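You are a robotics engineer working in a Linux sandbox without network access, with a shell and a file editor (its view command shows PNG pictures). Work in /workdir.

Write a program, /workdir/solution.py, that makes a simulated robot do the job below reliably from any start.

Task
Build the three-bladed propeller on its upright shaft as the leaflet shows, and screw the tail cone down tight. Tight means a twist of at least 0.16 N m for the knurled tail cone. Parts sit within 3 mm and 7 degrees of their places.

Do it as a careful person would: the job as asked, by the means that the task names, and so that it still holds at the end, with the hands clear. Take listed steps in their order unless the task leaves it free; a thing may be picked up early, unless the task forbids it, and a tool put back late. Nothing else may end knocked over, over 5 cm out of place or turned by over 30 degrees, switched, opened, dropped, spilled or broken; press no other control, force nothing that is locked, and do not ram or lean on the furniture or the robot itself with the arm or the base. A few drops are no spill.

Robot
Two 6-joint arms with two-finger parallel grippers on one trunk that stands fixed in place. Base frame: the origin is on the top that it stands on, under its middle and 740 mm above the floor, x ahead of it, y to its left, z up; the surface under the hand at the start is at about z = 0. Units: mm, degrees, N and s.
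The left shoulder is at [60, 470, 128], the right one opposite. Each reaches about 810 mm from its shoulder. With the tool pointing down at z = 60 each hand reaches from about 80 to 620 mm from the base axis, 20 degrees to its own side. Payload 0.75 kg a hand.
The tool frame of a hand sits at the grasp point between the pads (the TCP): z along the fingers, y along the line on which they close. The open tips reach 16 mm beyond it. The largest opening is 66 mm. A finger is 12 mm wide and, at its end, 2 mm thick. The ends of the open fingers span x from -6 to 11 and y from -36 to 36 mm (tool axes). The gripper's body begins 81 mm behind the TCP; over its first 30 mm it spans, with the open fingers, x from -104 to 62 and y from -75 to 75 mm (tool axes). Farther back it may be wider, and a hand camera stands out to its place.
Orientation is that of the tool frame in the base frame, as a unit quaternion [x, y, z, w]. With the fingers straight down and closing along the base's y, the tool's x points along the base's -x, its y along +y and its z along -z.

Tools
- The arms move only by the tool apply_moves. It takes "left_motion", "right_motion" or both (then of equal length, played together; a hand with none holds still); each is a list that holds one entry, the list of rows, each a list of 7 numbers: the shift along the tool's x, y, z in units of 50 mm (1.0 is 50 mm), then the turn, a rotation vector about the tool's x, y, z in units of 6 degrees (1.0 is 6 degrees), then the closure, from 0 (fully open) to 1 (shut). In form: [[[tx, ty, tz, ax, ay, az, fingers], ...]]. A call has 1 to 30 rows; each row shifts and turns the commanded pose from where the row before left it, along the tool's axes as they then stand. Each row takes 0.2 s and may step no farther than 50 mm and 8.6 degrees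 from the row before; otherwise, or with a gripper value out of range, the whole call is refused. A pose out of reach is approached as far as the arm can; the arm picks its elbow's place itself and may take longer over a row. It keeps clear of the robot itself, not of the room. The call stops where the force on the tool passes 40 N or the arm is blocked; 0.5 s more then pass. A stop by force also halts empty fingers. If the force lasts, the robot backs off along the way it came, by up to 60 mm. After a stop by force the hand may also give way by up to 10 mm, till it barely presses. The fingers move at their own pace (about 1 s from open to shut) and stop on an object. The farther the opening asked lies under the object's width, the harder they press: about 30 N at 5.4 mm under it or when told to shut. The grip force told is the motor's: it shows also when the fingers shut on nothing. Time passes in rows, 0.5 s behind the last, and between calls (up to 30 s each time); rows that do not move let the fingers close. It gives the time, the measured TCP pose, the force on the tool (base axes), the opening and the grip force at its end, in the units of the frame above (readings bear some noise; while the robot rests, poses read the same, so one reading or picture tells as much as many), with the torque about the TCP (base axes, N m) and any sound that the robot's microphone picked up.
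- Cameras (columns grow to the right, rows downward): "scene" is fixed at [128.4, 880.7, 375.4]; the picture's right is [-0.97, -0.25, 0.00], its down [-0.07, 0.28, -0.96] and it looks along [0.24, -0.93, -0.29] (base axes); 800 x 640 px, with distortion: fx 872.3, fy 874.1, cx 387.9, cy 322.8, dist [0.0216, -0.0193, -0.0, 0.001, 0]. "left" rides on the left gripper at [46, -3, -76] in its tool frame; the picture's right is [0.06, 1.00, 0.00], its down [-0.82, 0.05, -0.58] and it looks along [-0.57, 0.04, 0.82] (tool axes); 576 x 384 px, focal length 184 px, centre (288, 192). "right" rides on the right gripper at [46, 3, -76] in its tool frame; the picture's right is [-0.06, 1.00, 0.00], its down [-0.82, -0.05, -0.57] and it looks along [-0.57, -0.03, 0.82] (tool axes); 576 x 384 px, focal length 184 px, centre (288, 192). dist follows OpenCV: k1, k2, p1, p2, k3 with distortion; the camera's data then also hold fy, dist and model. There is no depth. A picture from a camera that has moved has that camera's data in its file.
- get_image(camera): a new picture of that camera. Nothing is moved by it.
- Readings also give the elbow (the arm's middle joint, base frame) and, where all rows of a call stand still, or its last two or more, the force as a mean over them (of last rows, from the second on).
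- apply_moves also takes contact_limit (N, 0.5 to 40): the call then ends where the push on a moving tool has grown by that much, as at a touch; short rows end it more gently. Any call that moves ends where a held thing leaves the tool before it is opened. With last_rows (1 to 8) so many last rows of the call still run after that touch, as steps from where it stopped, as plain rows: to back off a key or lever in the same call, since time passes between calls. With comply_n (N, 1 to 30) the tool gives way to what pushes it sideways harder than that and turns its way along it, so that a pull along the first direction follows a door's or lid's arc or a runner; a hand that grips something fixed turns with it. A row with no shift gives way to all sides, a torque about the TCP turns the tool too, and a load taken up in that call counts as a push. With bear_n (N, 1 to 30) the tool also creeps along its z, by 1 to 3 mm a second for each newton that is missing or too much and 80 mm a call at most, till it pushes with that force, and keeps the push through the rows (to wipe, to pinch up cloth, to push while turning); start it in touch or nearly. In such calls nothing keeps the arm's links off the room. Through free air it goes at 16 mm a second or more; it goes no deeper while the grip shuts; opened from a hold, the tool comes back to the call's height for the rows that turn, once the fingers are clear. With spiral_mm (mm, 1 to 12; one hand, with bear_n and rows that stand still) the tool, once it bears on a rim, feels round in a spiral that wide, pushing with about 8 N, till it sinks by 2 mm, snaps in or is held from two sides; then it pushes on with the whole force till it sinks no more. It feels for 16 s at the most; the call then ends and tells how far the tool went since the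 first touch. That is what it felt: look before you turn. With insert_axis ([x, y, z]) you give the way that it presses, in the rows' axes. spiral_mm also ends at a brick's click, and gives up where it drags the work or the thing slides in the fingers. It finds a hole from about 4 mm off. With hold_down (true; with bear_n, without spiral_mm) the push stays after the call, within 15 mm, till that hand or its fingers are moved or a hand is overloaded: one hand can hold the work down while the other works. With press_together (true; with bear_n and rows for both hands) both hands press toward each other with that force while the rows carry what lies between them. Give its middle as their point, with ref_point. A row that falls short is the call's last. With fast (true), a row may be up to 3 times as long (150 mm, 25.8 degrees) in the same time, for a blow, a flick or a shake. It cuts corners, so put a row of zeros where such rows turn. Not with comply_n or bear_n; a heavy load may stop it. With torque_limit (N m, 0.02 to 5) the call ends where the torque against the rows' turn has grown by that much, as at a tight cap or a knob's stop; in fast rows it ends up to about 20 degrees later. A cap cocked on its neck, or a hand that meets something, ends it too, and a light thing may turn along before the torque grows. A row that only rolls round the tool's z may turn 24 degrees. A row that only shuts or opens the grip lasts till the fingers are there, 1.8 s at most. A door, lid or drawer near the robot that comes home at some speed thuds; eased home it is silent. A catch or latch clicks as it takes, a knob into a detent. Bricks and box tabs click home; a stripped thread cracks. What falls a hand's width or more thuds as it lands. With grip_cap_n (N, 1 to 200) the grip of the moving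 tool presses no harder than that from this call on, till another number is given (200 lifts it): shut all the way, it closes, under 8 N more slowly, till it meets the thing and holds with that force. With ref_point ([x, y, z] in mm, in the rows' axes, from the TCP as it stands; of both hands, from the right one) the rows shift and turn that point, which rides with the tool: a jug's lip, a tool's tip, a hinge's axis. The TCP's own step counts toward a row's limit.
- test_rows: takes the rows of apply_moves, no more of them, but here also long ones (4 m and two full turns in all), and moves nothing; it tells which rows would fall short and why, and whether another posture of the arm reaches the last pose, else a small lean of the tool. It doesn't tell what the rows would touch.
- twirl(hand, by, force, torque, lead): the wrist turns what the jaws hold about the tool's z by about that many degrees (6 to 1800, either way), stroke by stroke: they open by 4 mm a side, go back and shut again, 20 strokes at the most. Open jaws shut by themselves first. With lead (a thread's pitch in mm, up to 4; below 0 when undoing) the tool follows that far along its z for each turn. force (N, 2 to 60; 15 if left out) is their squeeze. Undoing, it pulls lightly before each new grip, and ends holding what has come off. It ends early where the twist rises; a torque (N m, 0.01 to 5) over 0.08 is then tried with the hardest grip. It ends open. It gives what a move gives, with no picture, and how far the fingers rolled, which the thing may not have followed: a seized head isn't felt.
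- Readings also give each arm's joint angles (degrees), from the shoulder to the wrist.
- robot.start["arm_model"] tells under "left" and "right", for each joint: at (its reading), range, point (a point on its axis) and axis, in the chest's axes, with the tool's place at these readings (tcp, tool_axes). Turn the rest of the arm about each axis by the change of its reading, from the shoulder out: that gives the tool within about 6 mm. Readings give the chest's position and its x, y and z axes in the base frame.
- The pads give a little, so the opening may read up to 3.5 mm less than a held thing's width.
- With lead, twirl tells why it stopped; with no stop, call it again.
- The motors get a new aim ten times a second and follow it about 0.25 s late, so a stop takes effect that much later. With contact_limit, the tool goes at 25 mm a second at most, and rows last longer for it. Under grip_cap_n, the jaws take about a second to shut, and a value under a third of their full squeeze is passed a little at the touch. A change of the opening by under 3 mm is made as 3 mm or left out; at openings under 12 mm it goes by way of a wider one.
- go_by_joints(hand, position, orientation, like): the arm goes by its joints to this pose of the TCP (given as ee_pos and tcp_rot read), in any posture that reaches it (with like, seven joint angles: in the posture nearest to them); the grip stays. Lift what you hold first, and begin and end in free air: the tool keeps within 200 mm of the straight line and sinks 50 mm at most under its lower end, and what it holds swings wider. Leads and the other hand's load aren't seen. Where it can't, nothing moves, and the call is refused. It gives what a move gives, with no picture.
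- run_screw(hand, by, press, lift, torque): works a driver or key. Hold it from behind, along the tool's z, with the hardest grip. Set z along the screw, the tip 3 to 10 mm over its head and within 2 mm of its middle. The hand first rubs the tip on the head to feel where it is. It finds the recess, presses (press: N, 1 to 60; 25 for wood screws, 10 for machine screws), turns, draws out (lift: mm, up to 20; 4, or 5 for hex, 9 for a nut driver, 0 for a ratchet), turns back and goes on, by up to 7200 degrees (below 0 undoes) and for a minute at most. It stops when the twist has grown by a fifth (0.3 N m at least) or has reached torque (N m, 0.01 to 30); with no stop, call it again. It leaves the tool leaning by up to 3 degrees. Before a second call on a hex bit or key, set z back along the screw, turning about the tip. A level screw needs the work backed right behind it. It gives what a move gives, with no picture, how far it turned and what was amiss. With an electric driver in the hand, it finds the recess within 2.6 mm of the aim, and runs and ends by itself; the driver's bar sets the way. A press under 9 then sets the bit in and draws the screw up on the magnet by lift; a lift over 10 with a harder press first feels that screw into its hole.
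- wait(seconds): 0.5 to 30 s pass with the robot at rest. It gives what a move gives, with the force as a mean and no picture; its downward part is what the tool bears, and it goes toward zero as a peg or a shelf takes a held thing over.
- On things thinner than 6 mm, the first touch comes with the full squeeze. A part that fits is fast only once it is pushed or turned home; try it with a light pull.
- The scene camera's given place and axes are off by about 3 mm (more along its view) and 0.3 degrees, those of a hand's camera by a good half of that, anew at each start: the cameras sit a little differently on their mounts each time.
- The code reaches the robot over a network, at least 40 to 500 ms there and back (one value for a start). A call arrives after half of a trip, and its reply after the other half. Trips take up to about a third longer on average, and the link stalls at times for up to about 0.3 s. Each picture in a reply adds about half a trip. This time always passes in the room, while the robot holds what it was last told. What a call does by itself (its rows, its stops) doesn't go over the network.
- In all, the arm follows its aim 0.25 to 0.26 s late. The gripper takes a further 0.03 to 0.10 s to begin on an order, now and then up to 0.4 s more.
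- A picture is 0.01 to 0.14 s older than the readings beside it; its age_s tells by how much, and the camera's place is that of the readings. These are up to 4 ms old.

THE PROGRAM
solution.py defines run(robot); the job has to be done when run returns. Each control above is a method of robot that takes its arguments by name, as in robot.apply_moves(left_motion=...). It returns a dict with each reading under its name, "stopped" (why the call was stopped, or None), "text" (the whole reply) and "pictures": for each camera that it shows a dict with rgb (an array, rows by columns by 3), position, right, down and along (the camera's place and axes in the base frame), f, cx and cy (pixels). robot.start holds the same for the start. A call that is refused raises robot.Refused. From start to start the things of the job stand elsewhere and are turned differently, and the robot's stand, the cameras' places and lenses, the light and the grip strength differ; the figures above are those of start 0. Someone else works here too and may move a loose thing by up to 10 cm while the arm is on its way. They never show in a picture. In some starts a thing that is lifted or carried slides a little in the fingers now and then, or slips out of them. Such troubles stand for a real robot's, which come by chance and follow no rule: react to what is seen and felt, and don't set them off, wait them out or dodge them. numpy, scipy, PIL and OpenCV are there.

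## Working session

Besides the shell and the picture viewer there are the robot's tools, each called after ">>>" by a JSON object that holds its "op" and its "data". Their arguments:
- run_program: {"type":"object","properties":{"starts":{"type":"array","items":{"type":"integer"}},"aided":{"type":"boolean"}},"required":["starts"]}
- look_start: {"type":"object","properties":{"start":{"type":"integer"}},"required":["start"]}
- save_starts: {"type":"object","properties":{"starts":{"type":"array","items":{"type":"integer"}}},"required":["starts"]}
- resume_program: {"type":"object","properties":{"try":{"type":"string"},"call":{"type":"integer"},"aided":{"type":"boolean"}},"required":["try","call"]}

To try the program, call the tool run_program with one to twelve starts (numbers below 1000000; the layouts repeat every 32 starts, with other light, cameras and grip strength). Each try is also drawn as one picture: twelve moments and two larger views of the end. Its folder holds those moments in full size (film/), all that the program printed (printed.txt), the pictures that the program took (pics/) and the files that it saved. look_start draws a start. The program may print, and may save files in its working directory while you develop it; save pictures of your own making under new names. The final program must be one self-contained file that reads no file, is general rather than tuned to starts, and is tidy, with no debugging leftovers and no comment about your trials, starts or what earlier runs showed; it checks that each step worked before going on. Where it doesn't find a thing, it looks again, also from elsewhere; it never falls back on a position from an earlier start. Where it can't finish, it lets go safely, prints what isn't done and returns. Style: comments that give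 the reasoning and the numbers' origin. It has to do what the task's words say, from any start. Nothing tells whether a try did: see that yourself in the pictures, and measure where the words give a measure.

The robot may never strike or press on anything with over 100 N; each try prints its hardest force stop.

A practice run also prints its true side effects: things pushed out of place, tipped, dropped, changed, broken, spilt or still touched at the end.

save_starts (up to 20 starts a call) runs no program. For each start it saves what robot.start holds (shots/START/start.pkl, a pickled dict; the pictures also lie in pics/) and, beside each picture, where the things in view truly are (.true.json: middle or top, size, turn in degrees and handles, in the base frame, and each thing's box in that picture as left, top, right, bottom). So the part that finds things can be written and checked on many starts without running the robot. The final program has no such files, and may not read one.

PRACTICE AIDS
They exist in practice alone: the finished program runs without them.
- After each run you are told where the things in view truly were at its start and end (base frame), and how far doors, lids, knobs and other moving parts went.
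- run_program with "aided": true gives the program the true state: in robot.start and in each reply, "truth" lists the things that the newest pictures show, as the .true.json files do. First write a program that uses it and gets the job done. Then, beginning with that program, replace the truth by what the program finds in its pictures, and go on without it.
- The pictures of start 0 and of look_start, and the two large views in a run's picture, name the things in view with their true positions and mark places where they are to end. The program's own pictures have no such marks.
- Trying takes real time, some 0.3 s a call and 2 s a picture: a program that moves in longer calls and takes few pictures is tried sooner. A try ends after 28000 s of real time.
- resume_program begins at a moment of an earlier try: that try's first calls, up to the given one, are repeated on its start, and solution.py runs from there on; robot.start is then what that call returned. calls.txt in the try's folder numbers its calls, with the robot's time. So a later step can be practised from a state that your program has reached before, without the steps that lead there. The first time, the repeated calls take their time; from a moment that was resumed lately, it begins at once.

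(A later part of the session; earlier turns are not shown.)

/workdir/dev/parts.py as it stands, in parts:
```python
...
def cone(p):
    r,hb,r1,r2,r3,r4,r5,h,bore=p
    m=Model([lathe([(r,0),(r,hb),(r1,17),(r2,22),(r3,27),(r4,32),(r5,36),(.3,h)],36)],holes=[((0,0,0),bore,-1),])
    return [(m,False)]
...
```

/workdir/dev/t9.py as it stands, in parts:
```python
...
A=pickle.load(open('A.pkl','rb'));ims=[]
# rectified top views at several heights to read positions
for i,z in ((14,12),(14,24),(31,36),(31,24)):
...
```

View /workdir/pics/a.png

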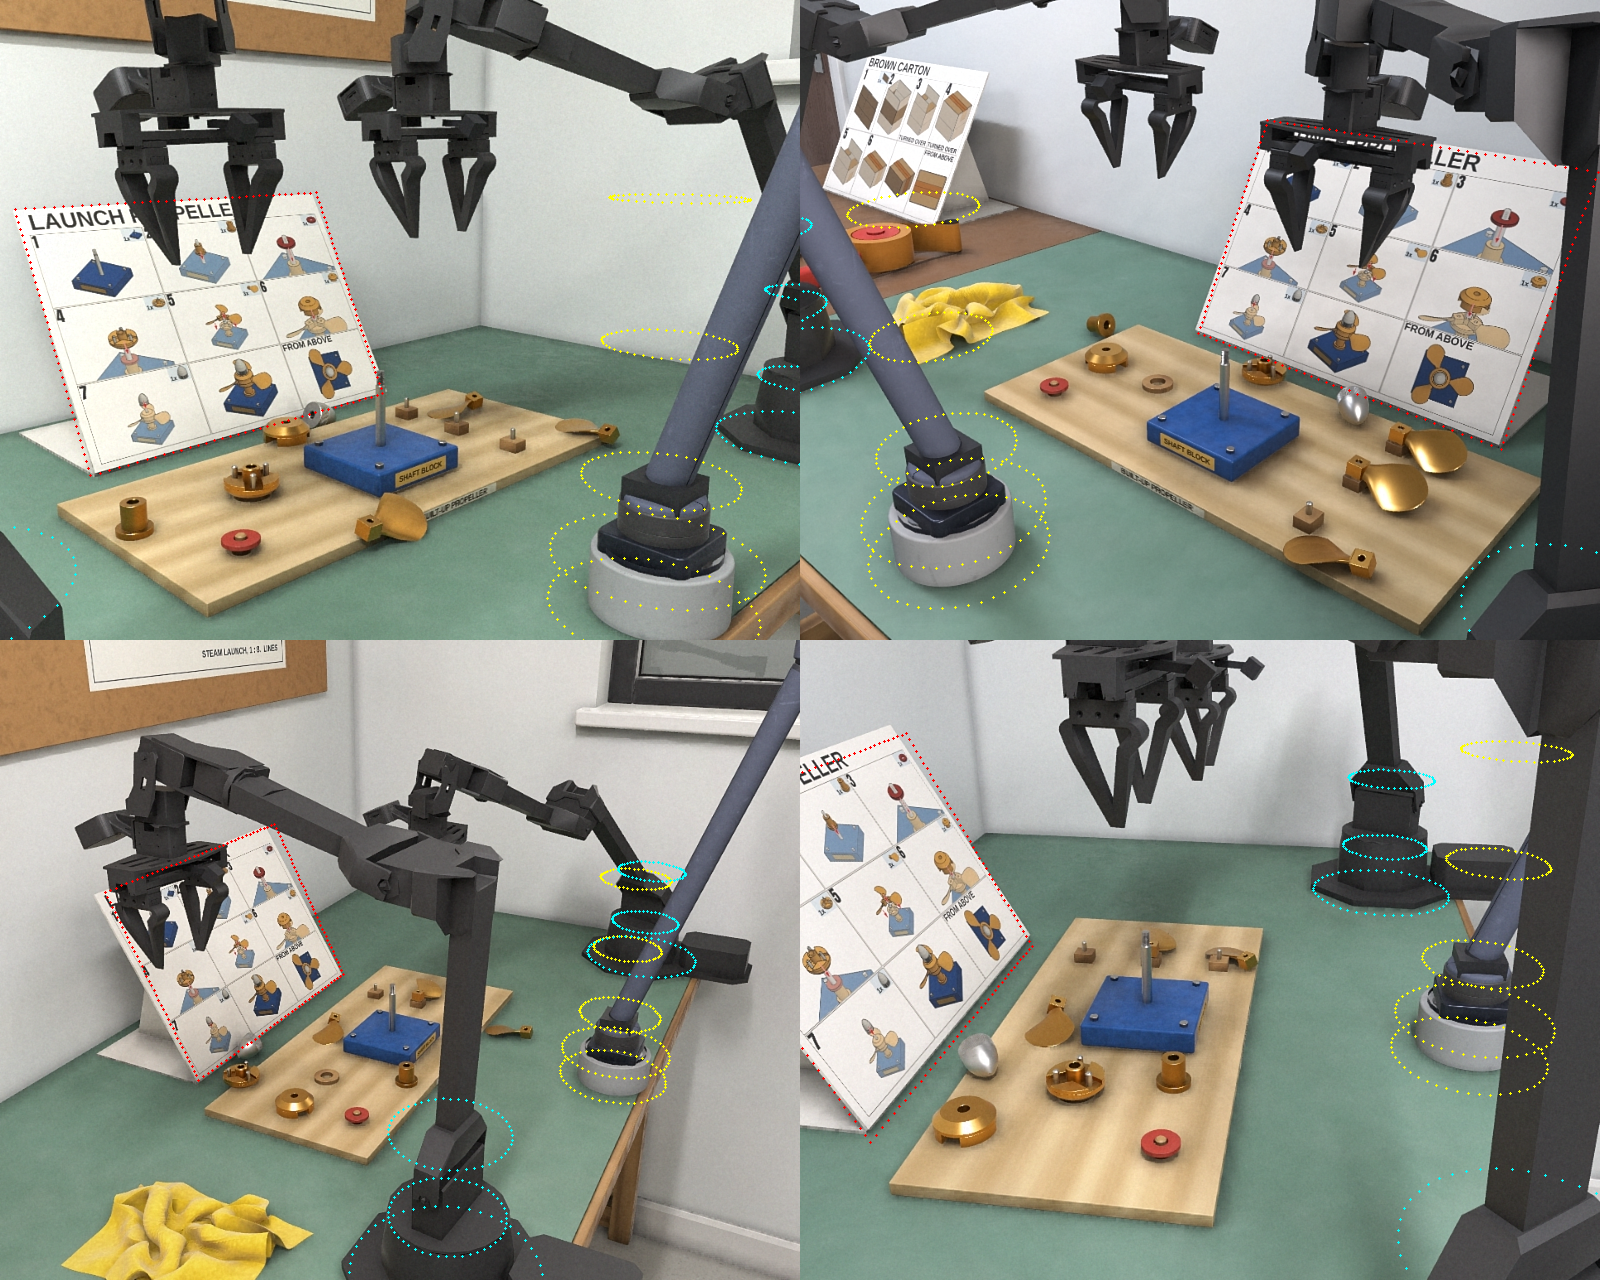

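```bash
mkdir -p /workdir/src; cd /workdir/src; cat > a_geom.py <<'E'
"""Builds the three-bladed propeller on its shaft and screws the tail cone down.

The leaflet's order is: bearing (flange down), washer, dowelled hub half, three vanes,
toothed hub half (teeth between the roots), tail cone.

The arms read their pose some degrees wrong and stick in their joints, while the bores
leave only tenths of a millimetre. So everything is measured in the hand cameras by
fitting the outlines of known shapes: the board and block tell where the hand truly is,
and a part's outline tells how it lies, how it sits in the fingers and whether it is home.

Poses are 4 x 4 matrices; lengths are in mm and angles in degrees unless noted.
"""
import cv2
import numpy as np
from scipy.spatial import ConvexHull
from scipy.spatial.transform import Rotation

DEG = np.pi / 180


class Trouble(Exception):
    """A step cannot be done as things stand."""


# ---------------------------------------------------------------------------- geometry

def turn(axis, angle):
    """Turn about x, y or z (0, 1, 2); an array of angles gives a stack of poses."""
    angle = np.asarray(angle, float) * DEG
    T = np.tile(np.eye(4), angle.shape + (1, 1))
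    i, j = (axis + 1) % 3, (axis + 2) % 3
    T[..., i, i] = T[..., j, j] = np.cos(angle)
    T[..., j, i] = np.sin(angle)
    T[..., i, j] = -np.sin(angle)
    return T


def shift(x=0., y=0., z=0.):
    T = np.eye(4)
    T[:3, 3] = x, y, z
    return T


def frame(R, p):
    T = shift(*p)
    T[:3, :3] = R
    return T


def invert(T):
    return frame(T[:3, :3].T, -T[:3, :3].T @ T[:3, 3])


def carry(T, points):
    """The points as the pose T (or each of a stack of poses) places them."""
    points = np.asarray(points, float)
    if T.ndim == 2:
        return points @ T[:3, :3].T + T[:3, 3]
    return points @ T[..., :3, :3].swapaxes(-1, -2) + T[..., None, :3, 3]


def rotvec(R):
    return Rotation.from_matrix(R).as_rotvec() / DEG


def nudge(T, step, about=None):
    """T after a step: a shift and a rotation vector, in base axes, about a point."""
    about = T[:3, 3] if about is None else about
    R = Rotation.from_rotvec(np.asarray(step[3:]) * DEG).as_matrix()
    return frame(R, about + step[:3] - R @ about) @ T


def gap(A, B, point=(0, 0, 0)):
    """The step that takes pose A to pose B, at a point given in their own axes."""
    return np.r_[carry(B, point) - carry(A, point), rotvec(B[:3, :3] @ A[:3, :3].T)]


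def length(v):
    return np.linalg.norm(v, axis=-1)


def angle_between(a, b):
    return np.arccos(np.clip((a * b).sum(-1) / length(a) / length(b), -1, 1)) / DEG


def ramp(x, a, b):
    return np.clip((x - a) / (b - a), 0, 1)


def spread(*sigmas):
    return np.diag(np.square(np.array(sigmas, float)))


def box(xs, ys, zs):
    return np.array([[x, y, z] for x in xs for y in ys for z in zs], float)


def lathe(profile, n=36, at=(0, 0)):
    """Points of a turned shape, from its (radius, height) pairs."""
    a = np.arange(n) * 2 * np.pi / n
    return np.vstack([np.c_[at[0] + r * np.cos(a), at[1] + r * np.sin(a), np.full(n, z)]
                      for r, z in profile])


def planes_of(points):
    return np.unique(ConvexHull(points).equations.round(5), axis=0)


# ------------------------------------------------------------------------------ shapes

class Shape:
    """A union of convex solids, with samples along the edges that can show in a picture.

    holes are rims (centre, radius, side). sheets are solids that hide and collide but
    whose own edges are no true ones; curves gives their outline. keep picks the edge
    samples that are worth matching.
    """

    def __init__(self, solids, holes=(), sheets=(), curves=(), step=1.5, keep=None):
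        self.solids = [*solids, *sheets]
        self.planes = [planes_of(s) for s in self.solids]
        self.corners = np.vstack(self.solids)
        self.hull = self.corners[ConvexHull(self.corners).vertices]
        self.middle = (self.hull.min(0) + self.hull.max(0)) / 2
        rows = [row for s in solids for row in self._edge_samples(s, step)]
        for centre, radius, side in holes:
            for a in np.linspace(0, 2 * np.pi, max(12, round(9 * radius / step)), False):
                c, s = np.cos(a), np.sin(a)
                rows.append([*np.add(centre, (radius * c, radius * s, 0)), -s, c, 0,
                             0, 0, side, 0, 0, side, 1, 1])
        for curve in curves:
            for p, t in zip(curve, np.gradient(curve, axis=0)):
                rows.append([*p, *t / length(t), 0, 0, 1, 0, 0, -1, 1, length(t) / step])
        rows = np.array(rows, float)
        if keep:
            rows = rows[keep(rows[:, :3])]
        self.point, self.tangent, self.face_a, self.face_b = np.split(rows[:, :12], 4, 1)
        self.sharp, self.weight = rows[:, 12] > 0, rows[:, 13]

    @staticmethod
    def _edge_samples(points, step):
        hull = ConvexHull(points)
        normals = hull.equations[:, :3]
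        for i, (corners, neighbours) in enumerate(zip(hull.simplices, hull.neighbors)):
            for k, j in enumerate(neighbours):
                fold = normals[i] @ normals[j]
                if j < i or fold > .99999:
                    continue
                a, b = points[np.delete(corners, k)]
                span = length(b - a)
                n = max(1, round(span / step))
                for t in (np.arange(n) + .5) / n:
                    # A fold under 25 degrees is a facet of a round face, not an edge.
                    yield [*(a + t * (b - a)), *(b - a) / span, *normals[i], *normals[j],
                           fold < np.cos(25 * DEG), span / n / step]

    def hides(self, points, eye):
        """Which points the shape hides from the eye (both in the shape's axes)."""
        rays = eye - points
        hidden = np.zeros(len(points), bool)
        for planes in self.planes:
            slope = rays @ planes[:, :3].T
            depth = points @ planes[:, :3].T + planes[:, 3] + .15  # a face hides not itself
            t = -depth / np.where(abs(slope) < 1e-9, 1e-9, slope)
            enter = np.where(slope < 0, t, -1e9).max(1)
            leave = np.where(slope >= 0, t, 1e9).min(1)
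            hidden |= (enter < leave) & (leave > 0) & (enter < 1)
        return hidden

    def edges(self, eye, outline_only):
        rays = eye - self.point
        a, b = (self.face_a * rays).sum(1) > 0, (self.face_b * rays).sum(1) > 0
        shown = np.flatnonzero((a != b) | (self.sharp & a & b & (not outline_only)))
        return shown[~self.hides(self.point[shown], eye)]

    def skin(self, step=2.5):
        """Points all over the surface, about step apart, for collision tests."""
        points = []
        for solid in self.solids:
            for a, b, c in solid[ConvexHull(solid).simplices]:
                n = int(max(length(a - b), length(b - c), length(c - a)) / step * 1.5) + 1
                i, j = np.triu_indices(n + 1)
                points.append(a + np.outer(i / n, b - a) + np.outer(1 - j / n, c - a))
        points = np.vstack(points)
        return points[np.unique((points / step).round(), axis=0, return_index=True)[1]]


def sectors(radius, half_width, bottom, top):
    """What three channels along 0, 120 and 240 degrees leave standing of a disc."""
    edge = np.arcsin(half_width / radius)
    a = np.linspace(edge, 120 * DEG - edge, 10)
    plan = [*zip(radius * np.cos(a), radius * np.sin(a)), (half_width / 3 ** .5, half_width)]
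    points = [(x, y, z) for x, y in plan for z in (bottom, top)]
    return [carry(turn(2, spin), points) for spin in (0, 120, 240)]


def vane_shape():
    """Origin in the middle of the root's hole, blade along x; the same upside down."""
    edge = np.array([(8.4, 4, 4), (12, 6.5, 5.7), (18, 9.7, 8), (26, 15, 10.3),
                     (34, 19.6, 11.4), (42, 23.3, 11.7), (48, 22.7, 10.2), (54, 20.8, 8.5),
                     (60, 17.2, 6.5), (65, 12.1, 3.9), (68, 5, 1.5), (68.5, 0, 0)])
    other = edge * (1, -1, -1)
    sheets = [np.vstack([edge[i:i + 2], other[i:i + 2],
                         box(edge[i:i + 2, 0], (0,), (-1, 1) if i > 1 else (-4, 4))])
              for i in range(len(edge) - 1)]
    t = np.arange(1, len(edge) - 1, .25) + .125
    curve = np.array([np.interp(t, np.arange(len(edge)), c) for c in edge.T]).T
    return Shape([box((-7.6, 8.4), (-8, 8), (-6.8, 6.8))], sheets=sheets,
                 holes=[((0, 0, 6.8), 2.7, 1), ((0, 0, -6.8), 2.7, -1)],
                 curves=[curve, curve * (1, -1, -1)], step=1.2)


# All sizes were measured in close-up pictures and are good to about 0.2 mm. A turned
# part has its origin in the middle of the face that goes down.
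DOWEL_CIRCLE = 17
SHAPES = {
    'bearing': Shape([lathe([(16, 0), (16, 5)]), lathe([(10.9, 5), (10.9, 28)])],
                     holes=[((0, 0, 28), 4.9, 1), ((0, 0, 0), 5, -1)]),
    'washer': Shape([lathe([(16, 0), (16, 4)])],
                    holes=[((0, 0, 4), 5.8, 1), ((0, 0, 0), 5.8, -1)]),
    'dowelled half': Shape(
        [lathe([(21, 0), (26, 4.4), (26, 8)], 48), lathe([(8, 8), (8, 22)], 24),
         *sectors(26, 8.5, 8, 11),
         *(carry(turn(2, spin), lathe([(2.5, 8), (2.5, 19.4)], 16, (DOWEL_CIRCLE, 0)))
           for spin in (0, 120, 240))],
        holes=[((0, 0, 22), 4.9, 1), ((0, 0, 0), 4.9, -1)]),
    'vane': vane_shape(),
    'toothed half': Shape(
        [lathe([(26, 10), (26, 12.2), (19.1, 20)], 48), *sectors(25.4, 8.3, 0, 10)],
        holes=[((0, 0, 20), 4.85, 1), ((0, 0, 10), 4.85, -1)]),
    'cone': Shape([lathe([(16, 0), (16, 12), (15.4, 17), (14.3, 22), (12.2, 27), (8.8, 32),
                          (5, 36), (.3, 38)])], holes=[((0, 0, 0), 4.1, -1)]),
}
SKINS = {kind: shape.skin() for kind, shape in SHAPES.items()}
COLOURS = {kind: 'brass' for kind in SHAPES} | {'washer': 'red', 'cone': 'steel'}

# The board with what is fixed on it; its origin is on the table, under the shaft.
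BOARD_X, BOARD_Y, BOARD_TOP = (-100, 150), (-270, 270), 12
BLOCK_HALF, BLOCK_TOP, SHAFT_TOP = 55.65, 38, 115
PEGS = [(23 + 80 * i, -142) for i in (-1, 0, 1)]
RING, WASHER_POST = (40, 130), (-50, 205)
BOARD = Shape([box(BOARD_X, BOARD_Y, (0, BOARD_TOP))], step=5)
BOARD_RIM = Shape(BOARD.solids, step=5, keep=lambda p: p[:, 2] > BOARD_TOP - .1)
# Only the top of the block shows blue; its edges are rounded by 2.2 mm.
BLOCK = Shape([np.vstack([
    box((-BLOCK_HALF + dx, BLOCK_HALF - dx), (-BLOCK_HALF + dy, BLOCK_HALF - dy), (z,))
    for inset, z in ((0, BOARD_TOP), (0, 35.8), (.17, 36.65), (.65, 37.35), (1.35, 37.83),
                     (2.2, BLOCK_TOP))
    for dx, dy in ((inset, 2.2), (2.2, inset))])], step=3,
    keep=lambda p: (p[:, 2] > 35.7) & (abs(p[:, :2]).min(1) < 52))
STEELWORK = Shape([lathe([(4.8, BLOCK_TOP), (4.8, 99)], 24),
                   lathe([(4.5, 99), (4.5, SHAFT_TOP)], 24),
                   *(lathe([(4.2, BLOCK_TOP), (4.2, 42.3)], 12, (x, y))
                     for x in (-44, 44) for y in (-44, 44))],
                  step=2, keep=lambda p: p[:, 2] > BLOCK_TOP + .1)
STANDS = Shape([*(box((x - 10.85, x + 10.85), (y - 8.9, y + 8.9), (BOARD_TOP, 24))
                  for x, y in PEGS), lathe([(17.9, BOARD_TOP), (17.9, 18.3)], 32, RING)],
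               holes=[((*RING, 18.3), 8.9, 1)], step=2,
               sheets=[*(lathe([(2.5, 24), (2.5, 36)], 8, at) for at in PEGS),
                       lathe([(8, BOARD_TOP), (8, 20)], 12, WASHER_POST),
                       lathe([(4.5, 20), (4.5, 27)], 12, WASHER_POST)],
               keep=lambda p: p[:, 2] > BOARD_TOP + .1)
# The leaflet is a card 297 mm high that leans back; its top edge stands 265 mm high.
LEAFLET_TOP, LEAFLET_RUN = 265, 134


E
cat > b_vision.py <<'E'
# ------------------------------------------------------------------------------ vision

def camera_pose(picture):
    axes = np.array([picture['right'], picture['down'], picture['along']], float).T
    return frame(Rotation.from_matrix(axes).as_matrix(), picture['position'])


def sample(image, at):
    """The image at an (n, 2) or (n, m, 2) array of pixel positions; 0 outside it."""
    at = np.asarray(at, np.float32)
    values = cv2.remap(image, at.reshape(len(at), -1, 2), None, cv2.INTER_LINEAR)
    return values.reshape(at.shape[:-1] + image.shape[2:])


class View:
    """A hand camera's picture with its pose, its edges and its colour classes."""

    def __init__(self, picture, pose, gain):
        self.pose = pose
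        self.focal = picture['f']
        self.centre = np.array([picture['cx'], picture['cy']]) - .5
        self.raw = picture['rgb'][:330]  # lower rows show only the gripper
        image = cv2.GaussianBlur(self.raw * np.float32(gain), (0, 0), .7)
        red, green, blue = cv2.split(image)
        self.light = image.mean(2)
        self.level = cv2.GaussianBlur(self.light, (0, 0), 3) + 30
        # Brass on wood differs more in colour than in brightness.
        channels = cv2.merge([.6 * self.light, red - blue, 1.5 * (red - green)])
        self.dx = cv2.Sobel(channels, -1, 1, 0) / 8
        self.dy = cv2.Sobel(channels, -1, 0, 1) / 8
        self.redness = np.log((red + 8) / (green + 8))
        self.blueness = np.log((blue + 8) / (green + 8))
        self.free = np.pad(np.ones(np.subtract(self.light.shape, 6), np.uint8), 3)
        self._classes = {}

    def colour(self, name):
        """How surely each pixel has this colour, from 0 to 1.

        With the wood balanced to (redness, blueness) = (0.17, -0.3), brass is near
        (0.33, -0.73), the table (-0.16, -0.13), and steel and paper (0.04, -0.06).
        """
        if name not in self._classes:
            r, b, light, get = self.redness, self.blueness, self.light, self.colour
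            self._classes[name] = np.float32({
                'blue': lambda: ramp(b - r, .3, .6),
                'green': lambda: ramp(r, 0, -.08) * ramp(b, .12, .03) * ramp(light, 25, 45),
                'wood': lambda: ramp(r, .02, .1),
                'black': lambda: ramp(light, 105, 75) * ramp(abs(b - r), .6, .4),
                'brass': lambda: ramp(b, -.38, -.5) * ramp(b + r, -.12, -.25),
                'red': lambda: ramp(r, .4, .6) * ramp(b + r, .1, .3),
                'steel': lambda: (ramp(b, -.2, -.12) * ramp(r, -.07, -.02) * ramp(r, .2, .12)
                                  * ramp(b - r, .15, .05) * ramp(light, 60, 85)),
                'glare': lambda: ramp(self.raw[..., 1].astype(float), 225, 245),
                'not blue': lambda: 1 - get('blue'),
                'not black': lambda: 1 - get('black'),
            }[name]())
        return self._classes[name]

    def evidence(self, kind):
        """Per pixel, from -1 (not a part of this kind) to 1; glare and holes say nothing."""
        own = self.colour(COLOURS[kind])
        against = (1 - self.colour('glare')) * ramp(self.light, 25, 50)
        if COLOURS[kind] == 'steel':  # its flanks mirror the wood
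            against = against * (1 - .6 * self.colour('wood') * (1 - self.colour('brass')))
        elif COLOURS[kind] == 'brass':  # sheen and dowels look grey
            against = against * (1 - self.colour('steel'))
        return np.float32((own - (1 - own) * against) * self.free)

    @property
    def eye(self):
        return self.pose[:3, 3]

    def depth(self, points):
        return (points - self.eye) @ self.pose[:3, 2]

    def project(self, points):
        local = (points - self.eye) @ self.pose[:3, :3]
        return self.centre + self.focal * local[..., :2] / np.maximum(local[..., 2:], 1)

    def on_level(self, pixels, z):
        """Where the pixels' rays meet the level z."""
        flat = (np.asarray(pixels, float) - self.centre) / self.focal
        rays = flat @ self.pose[:3, :2].T + self.pose[:3, 2]
        return self.eye + rays * (z - self.eye[2]) / np.minimum(rays[..., 2:], -1e-3)

    def shows(self, points):
        return (sample(self.free, self.project(points)) > 0) & (self.depth(points) > 15)

    def silhouette(self, solids, pose, corner=(0, 0), size=None):
        mask = np.zeros(size or self.free.shape, np.uint8)
        for solid in solids:
            points = carry(pose, solid)
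            if self.depth(points).min() > 1:
                pixels = np.int32((self.project(points) - corner) * 8)
                cv2.fillConvexPoly(mask, cv2.convexHull(pixels), 1, shift=3)
        return mask

    def cover(self, solids, pose, margin=2):
        """Leaves the pixels behind these solids out of all further matching."""
        kernel = np.ones((2 * margin + 1,) * 2, np.uint8)
        self.free = self.free & (1 - cv2.dilate(self.silhouette(solids, pose), kernel))


class Target:
    """A shape that is expected in a view. sides names the colours inside and outside
    its outline, where only the outline is to be matched; blockers may hide it."""

    def __init__(self, view, shape, pose, sides=None, blockers=()):
        self.view, self.shape, self.pose, self.sides = view, shape, pose, sides
        self.blockers = blockers

    def probe(self, pose, reach):
        """Looks across each edge sample, reach pixels to either side, for picture edges."""
        view, shape = self.view, self.shape
        index = shape.edges(carry(invert(pose), view.eye), self.sides is not None)
        points = carry(pose, shape.point[index])
        shown = view.shows(points) if len(index) else np.zeros(0, bool)
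        for other, other_pose in self.blockers:
            back = invert(other_pose)
            shown[shown] = ~other.hides(carry(back, points[shown]), carry(back, view.eye))
        if not shown.any():
            return None
        index, points = index[shown], points[shown]
        local, pixels = carry(invert(view.pose), points), view.project(points)
        along = view.project(points + .1 * shape.tangent[index] @ pose[:3, :3].T) - pixels
        span = length(along) + 1e-9
        along /= span[:, None]
        across = along[:, ::-1] * (-1, 1)
        # pull: pixels across the edge for each mm that the sample moves.
        pull = np.c_[across, -(across * local[:, :2]).sum(1) / local[:, 2]]
        pull = pull * view.focal / local[:, 2:] @ view.pose[:3, :3].T
        outward = (shape.face_a[index] + shape.face_b[index]) @ pose[:3, :3].T
        sign = np.where((pull * outward).sum(1) < 0, -1, 1)[:, None]
        across, along, pull = (across * sign)[:, None], along[:, None], pull * sign
        steps = np.arange(-reach - .5, reach + .6, .5)
        line = pixels[:, None] + steps[:, None] * across
        level = sample(view.level, pixels)[:, None]
        dx, dy = sample(view.dx, line), sample(view.dy, line)
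        slope = length(dx * across[..., :1] + dy * across[..., 1:]) / level
        askew = length(dx * along[..., :1] + dy * along[..., 1:]) / level
        before, peak, after = slope[:, :-2], slope[:, 1:-1], slope[:, 2:]
        top = (peak >= before) & (peak > after)
        bend = np.minimum(before - 2 * peak + after, -1e-9)
        offset = steps[1:-1] + np.where(top, .25 * (before - after) / bend, 0)
        # A step of 2.5 % a pixel is about what grain and shading give by themselves.
        s = np.maximum(peak - 1.5 * askew[:, 1:-1], 0)
        strength = top * s * s / (s * s + .025 ** 2) * (.5 + np.minimum(s, .3) / .3)
        for name, side in zip(self.sides or (), (-2, 2)):
            strength = strength * sample(view.colour(name), line[:, 1:-1] + side * across)
        weight = shape.weight[index] * np.minimum(1, 10 * span * local[:, 2] / view.focal)
        return points, pull, weight, offset, strength


def fit(targets, about, prior, blurs=(4, 2.5, 1.5, 1, .7)):
    """Finds the one step about a point that lays all targets on the pictures' edges.

    Each edge sample is drawn to the picture edges near it, within a blur (pixels) that
    narrows in turn. prior is the step's covariance. Returns the step, the share of the
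    edges that found a match, and the information that the pictures gave.
    """
    step, stiffness = np.zeros(6), np.linalg.inv(prior)
    for blur in blurs:
        probes = [t.probe(nudge(t.pose, step, about), np.ceil(2.2 * blur)) for t in targets]
        if not any(probes):
            return step, 0., np.zeros((6, 6))
        points, pull, weight, offset, strength = map(np.concatenate,
                                                     zip(*filter(None, probes)))
        jacobian = np.c_[pull, np.cross(points - about - step[:3], pull) * DEG]
        change = np.zeros(6)
        for _ in range(4):
            miss = offset - (jacobian @ change)[:, None]
            match = strength * np.exp(-miss * miss / (2 * blur * blur))
            total = match.sum(1)
            found = weight * total / (total + .15)
            weighted = jacobian.T * found / (2 * blur) ** 2
            information = weighted @ jacobian
            force = weighted @ ((match * miss).sum(1) / (total + 1e-9))
            change += np.linalg.solve(information + stiffness,
                                      force - stiffness @ (step + change))
        turned = Rotation.from_rotvec(change[3:] * DEG) * Rotation.from_rotvec(step[3:] * DEG)
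        step = np.r_[step[:3] + change[:3], turned.as_rotvec() / DEG]
    return step, found.sum() / weight.sum(), information


def refine(views, kind, pose, prior, blurs=(4, 2.5, 1.5, 1, .7), blockers=()):
    """A part's pose after fitting it to the views, and the share of its edges matched."""
    shape = SHAPES[kind]
    about = carry(pose, shape.middle)
    targets = [Target(view, shape, pose, blockers=blockers) for view in views]
    step, share, _ = fit(targets, about, prior, blurs)
    return nudge(pose, step, about), share


def overlap(views, kind, pose):
    """How well the part's silhouette agrees with the colours in and just around it."""
    agree = total = 1e-9
    for view in views:
        inside = view.silhouette(SHAPES[kind].solids, pose) & view.free
        if inside.any():
            width = int(np.sqrt(inside.sum()) / 5) + 1
            around = cv2.dilate(inside, np.ones((2 * width + 1,) * 2, np.uint8)) > inside
            evidence = view.evidence(kind)
            agree += evidence[inside > 0].sum() - np.maximum(evidence[around], 0).sum()
            total += inside.sum()
    return agree / total if total > 1 else 0.


def attitudes(kind):
    """Rough ways in which a part may lie, some 15 to 30 degrees apart."""
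    if kind == 'vane':
        return [turn(2, heading) @ turn(1, pitch) @ turn(0, roll)
                for heading in range(0, 360, 15)
                for pitch, roll in ((9, -16), (5, 5), (0, -48), (22, -10), (-15, -25),
                                    (0, 55), (0, 95))]
    tilts = {'washer': (0, 22), 'bearing': (0, 28, 103, 180), 'cone': (0, 90, 107)}
    return [turn(2, heading) @ turn(1, tilt) for tilt in tilts.get(kind, (0, 22, 158, 180))
            for heading in range(0, 360, 20 if 45 < tilt < 135 else 45 if tilt % 180 else 360)]


def recognise(views, kind, spot, settle, reach=22):
    """The best pose, and its score, for a part of this kind within reach of a spot.

    Silhouettes in all attitudes are slid over the first view; settle lets each one down
    on what lies under it. The best few are then fitted to the edges in all views.
    """
    shape, view = SHAPES[kind], views[0]
    scale = view.focal / view.depth(spot)
    half = int(1.5 * scale * length(shape.hull - shape.middle).max()) + 2
    slack = int(reach * scale)
    centre = view.project(spot).round()
    scene = np.pad(view.evidence(kind), 400)
    scene = cv2.getRectSubPix(scene, (2 * (half + slack) + 1,) * 2, tuple(centre + 400))
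    guesses = []
    for attitude in attitudes(kind):
        pose = settle(kind, shift(*spot - carry(attitude, shape.middle)) @ attitude)
        middle = carry(pose, shape.middle)
        pixel = view.project(middle)
        stencil = view.silhouette(shape.solids, pose, pixel - half, (2 * half + 1,) * 2)
        _, score, _, at = cv2.minMaxLoc(
            cv2.matchTemplate(scene, np.float32(stencil), cv2.TM_CCORR))
        pixel = centre + at - slack
        for _ in range(2):
            pose = settle(kind, shift(*view.on_level(pixel, middle[2]) - middle) @ pose)
            middle = carry(pose, shape.middle)
        guesses.append((score, pose))
    guesses.sort(key=lambda guess: -guess[0])
    loose = spread(4, 4, 3, 12, 12, 12)
    fits = [refine(views, kind, pose, loose, (3, 2, 1.3))
            for _, pose in guesses[:24 if kind == 'cone' else 8]]
    results = []
    for pose, _ in sorted(fits, key=lambda f: -f[1])[:3]:
        if 'half' in kind:  # a silhouette doesn't tell where the channels point
            pose = max((refine(views, kind, pose @ turn(2, spin), loose, (2, 1.3))
                        for spin in range(0, 120, 15)), key=lambda f: f[1])[0]
        pose, share = refine(views, kind, pose, loose, (2, 1.3, 1, .7))
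        afloat = abs(pose[2, 3] - settle(kind, pose)[2, 3])
        results.append((share + .5 * overlap(views, kind, pose) - .2 * ramp(afloat, 3, 12), pose))
    return max(results, key=lambda result: result[0])


E
```

```text
(no output)
```

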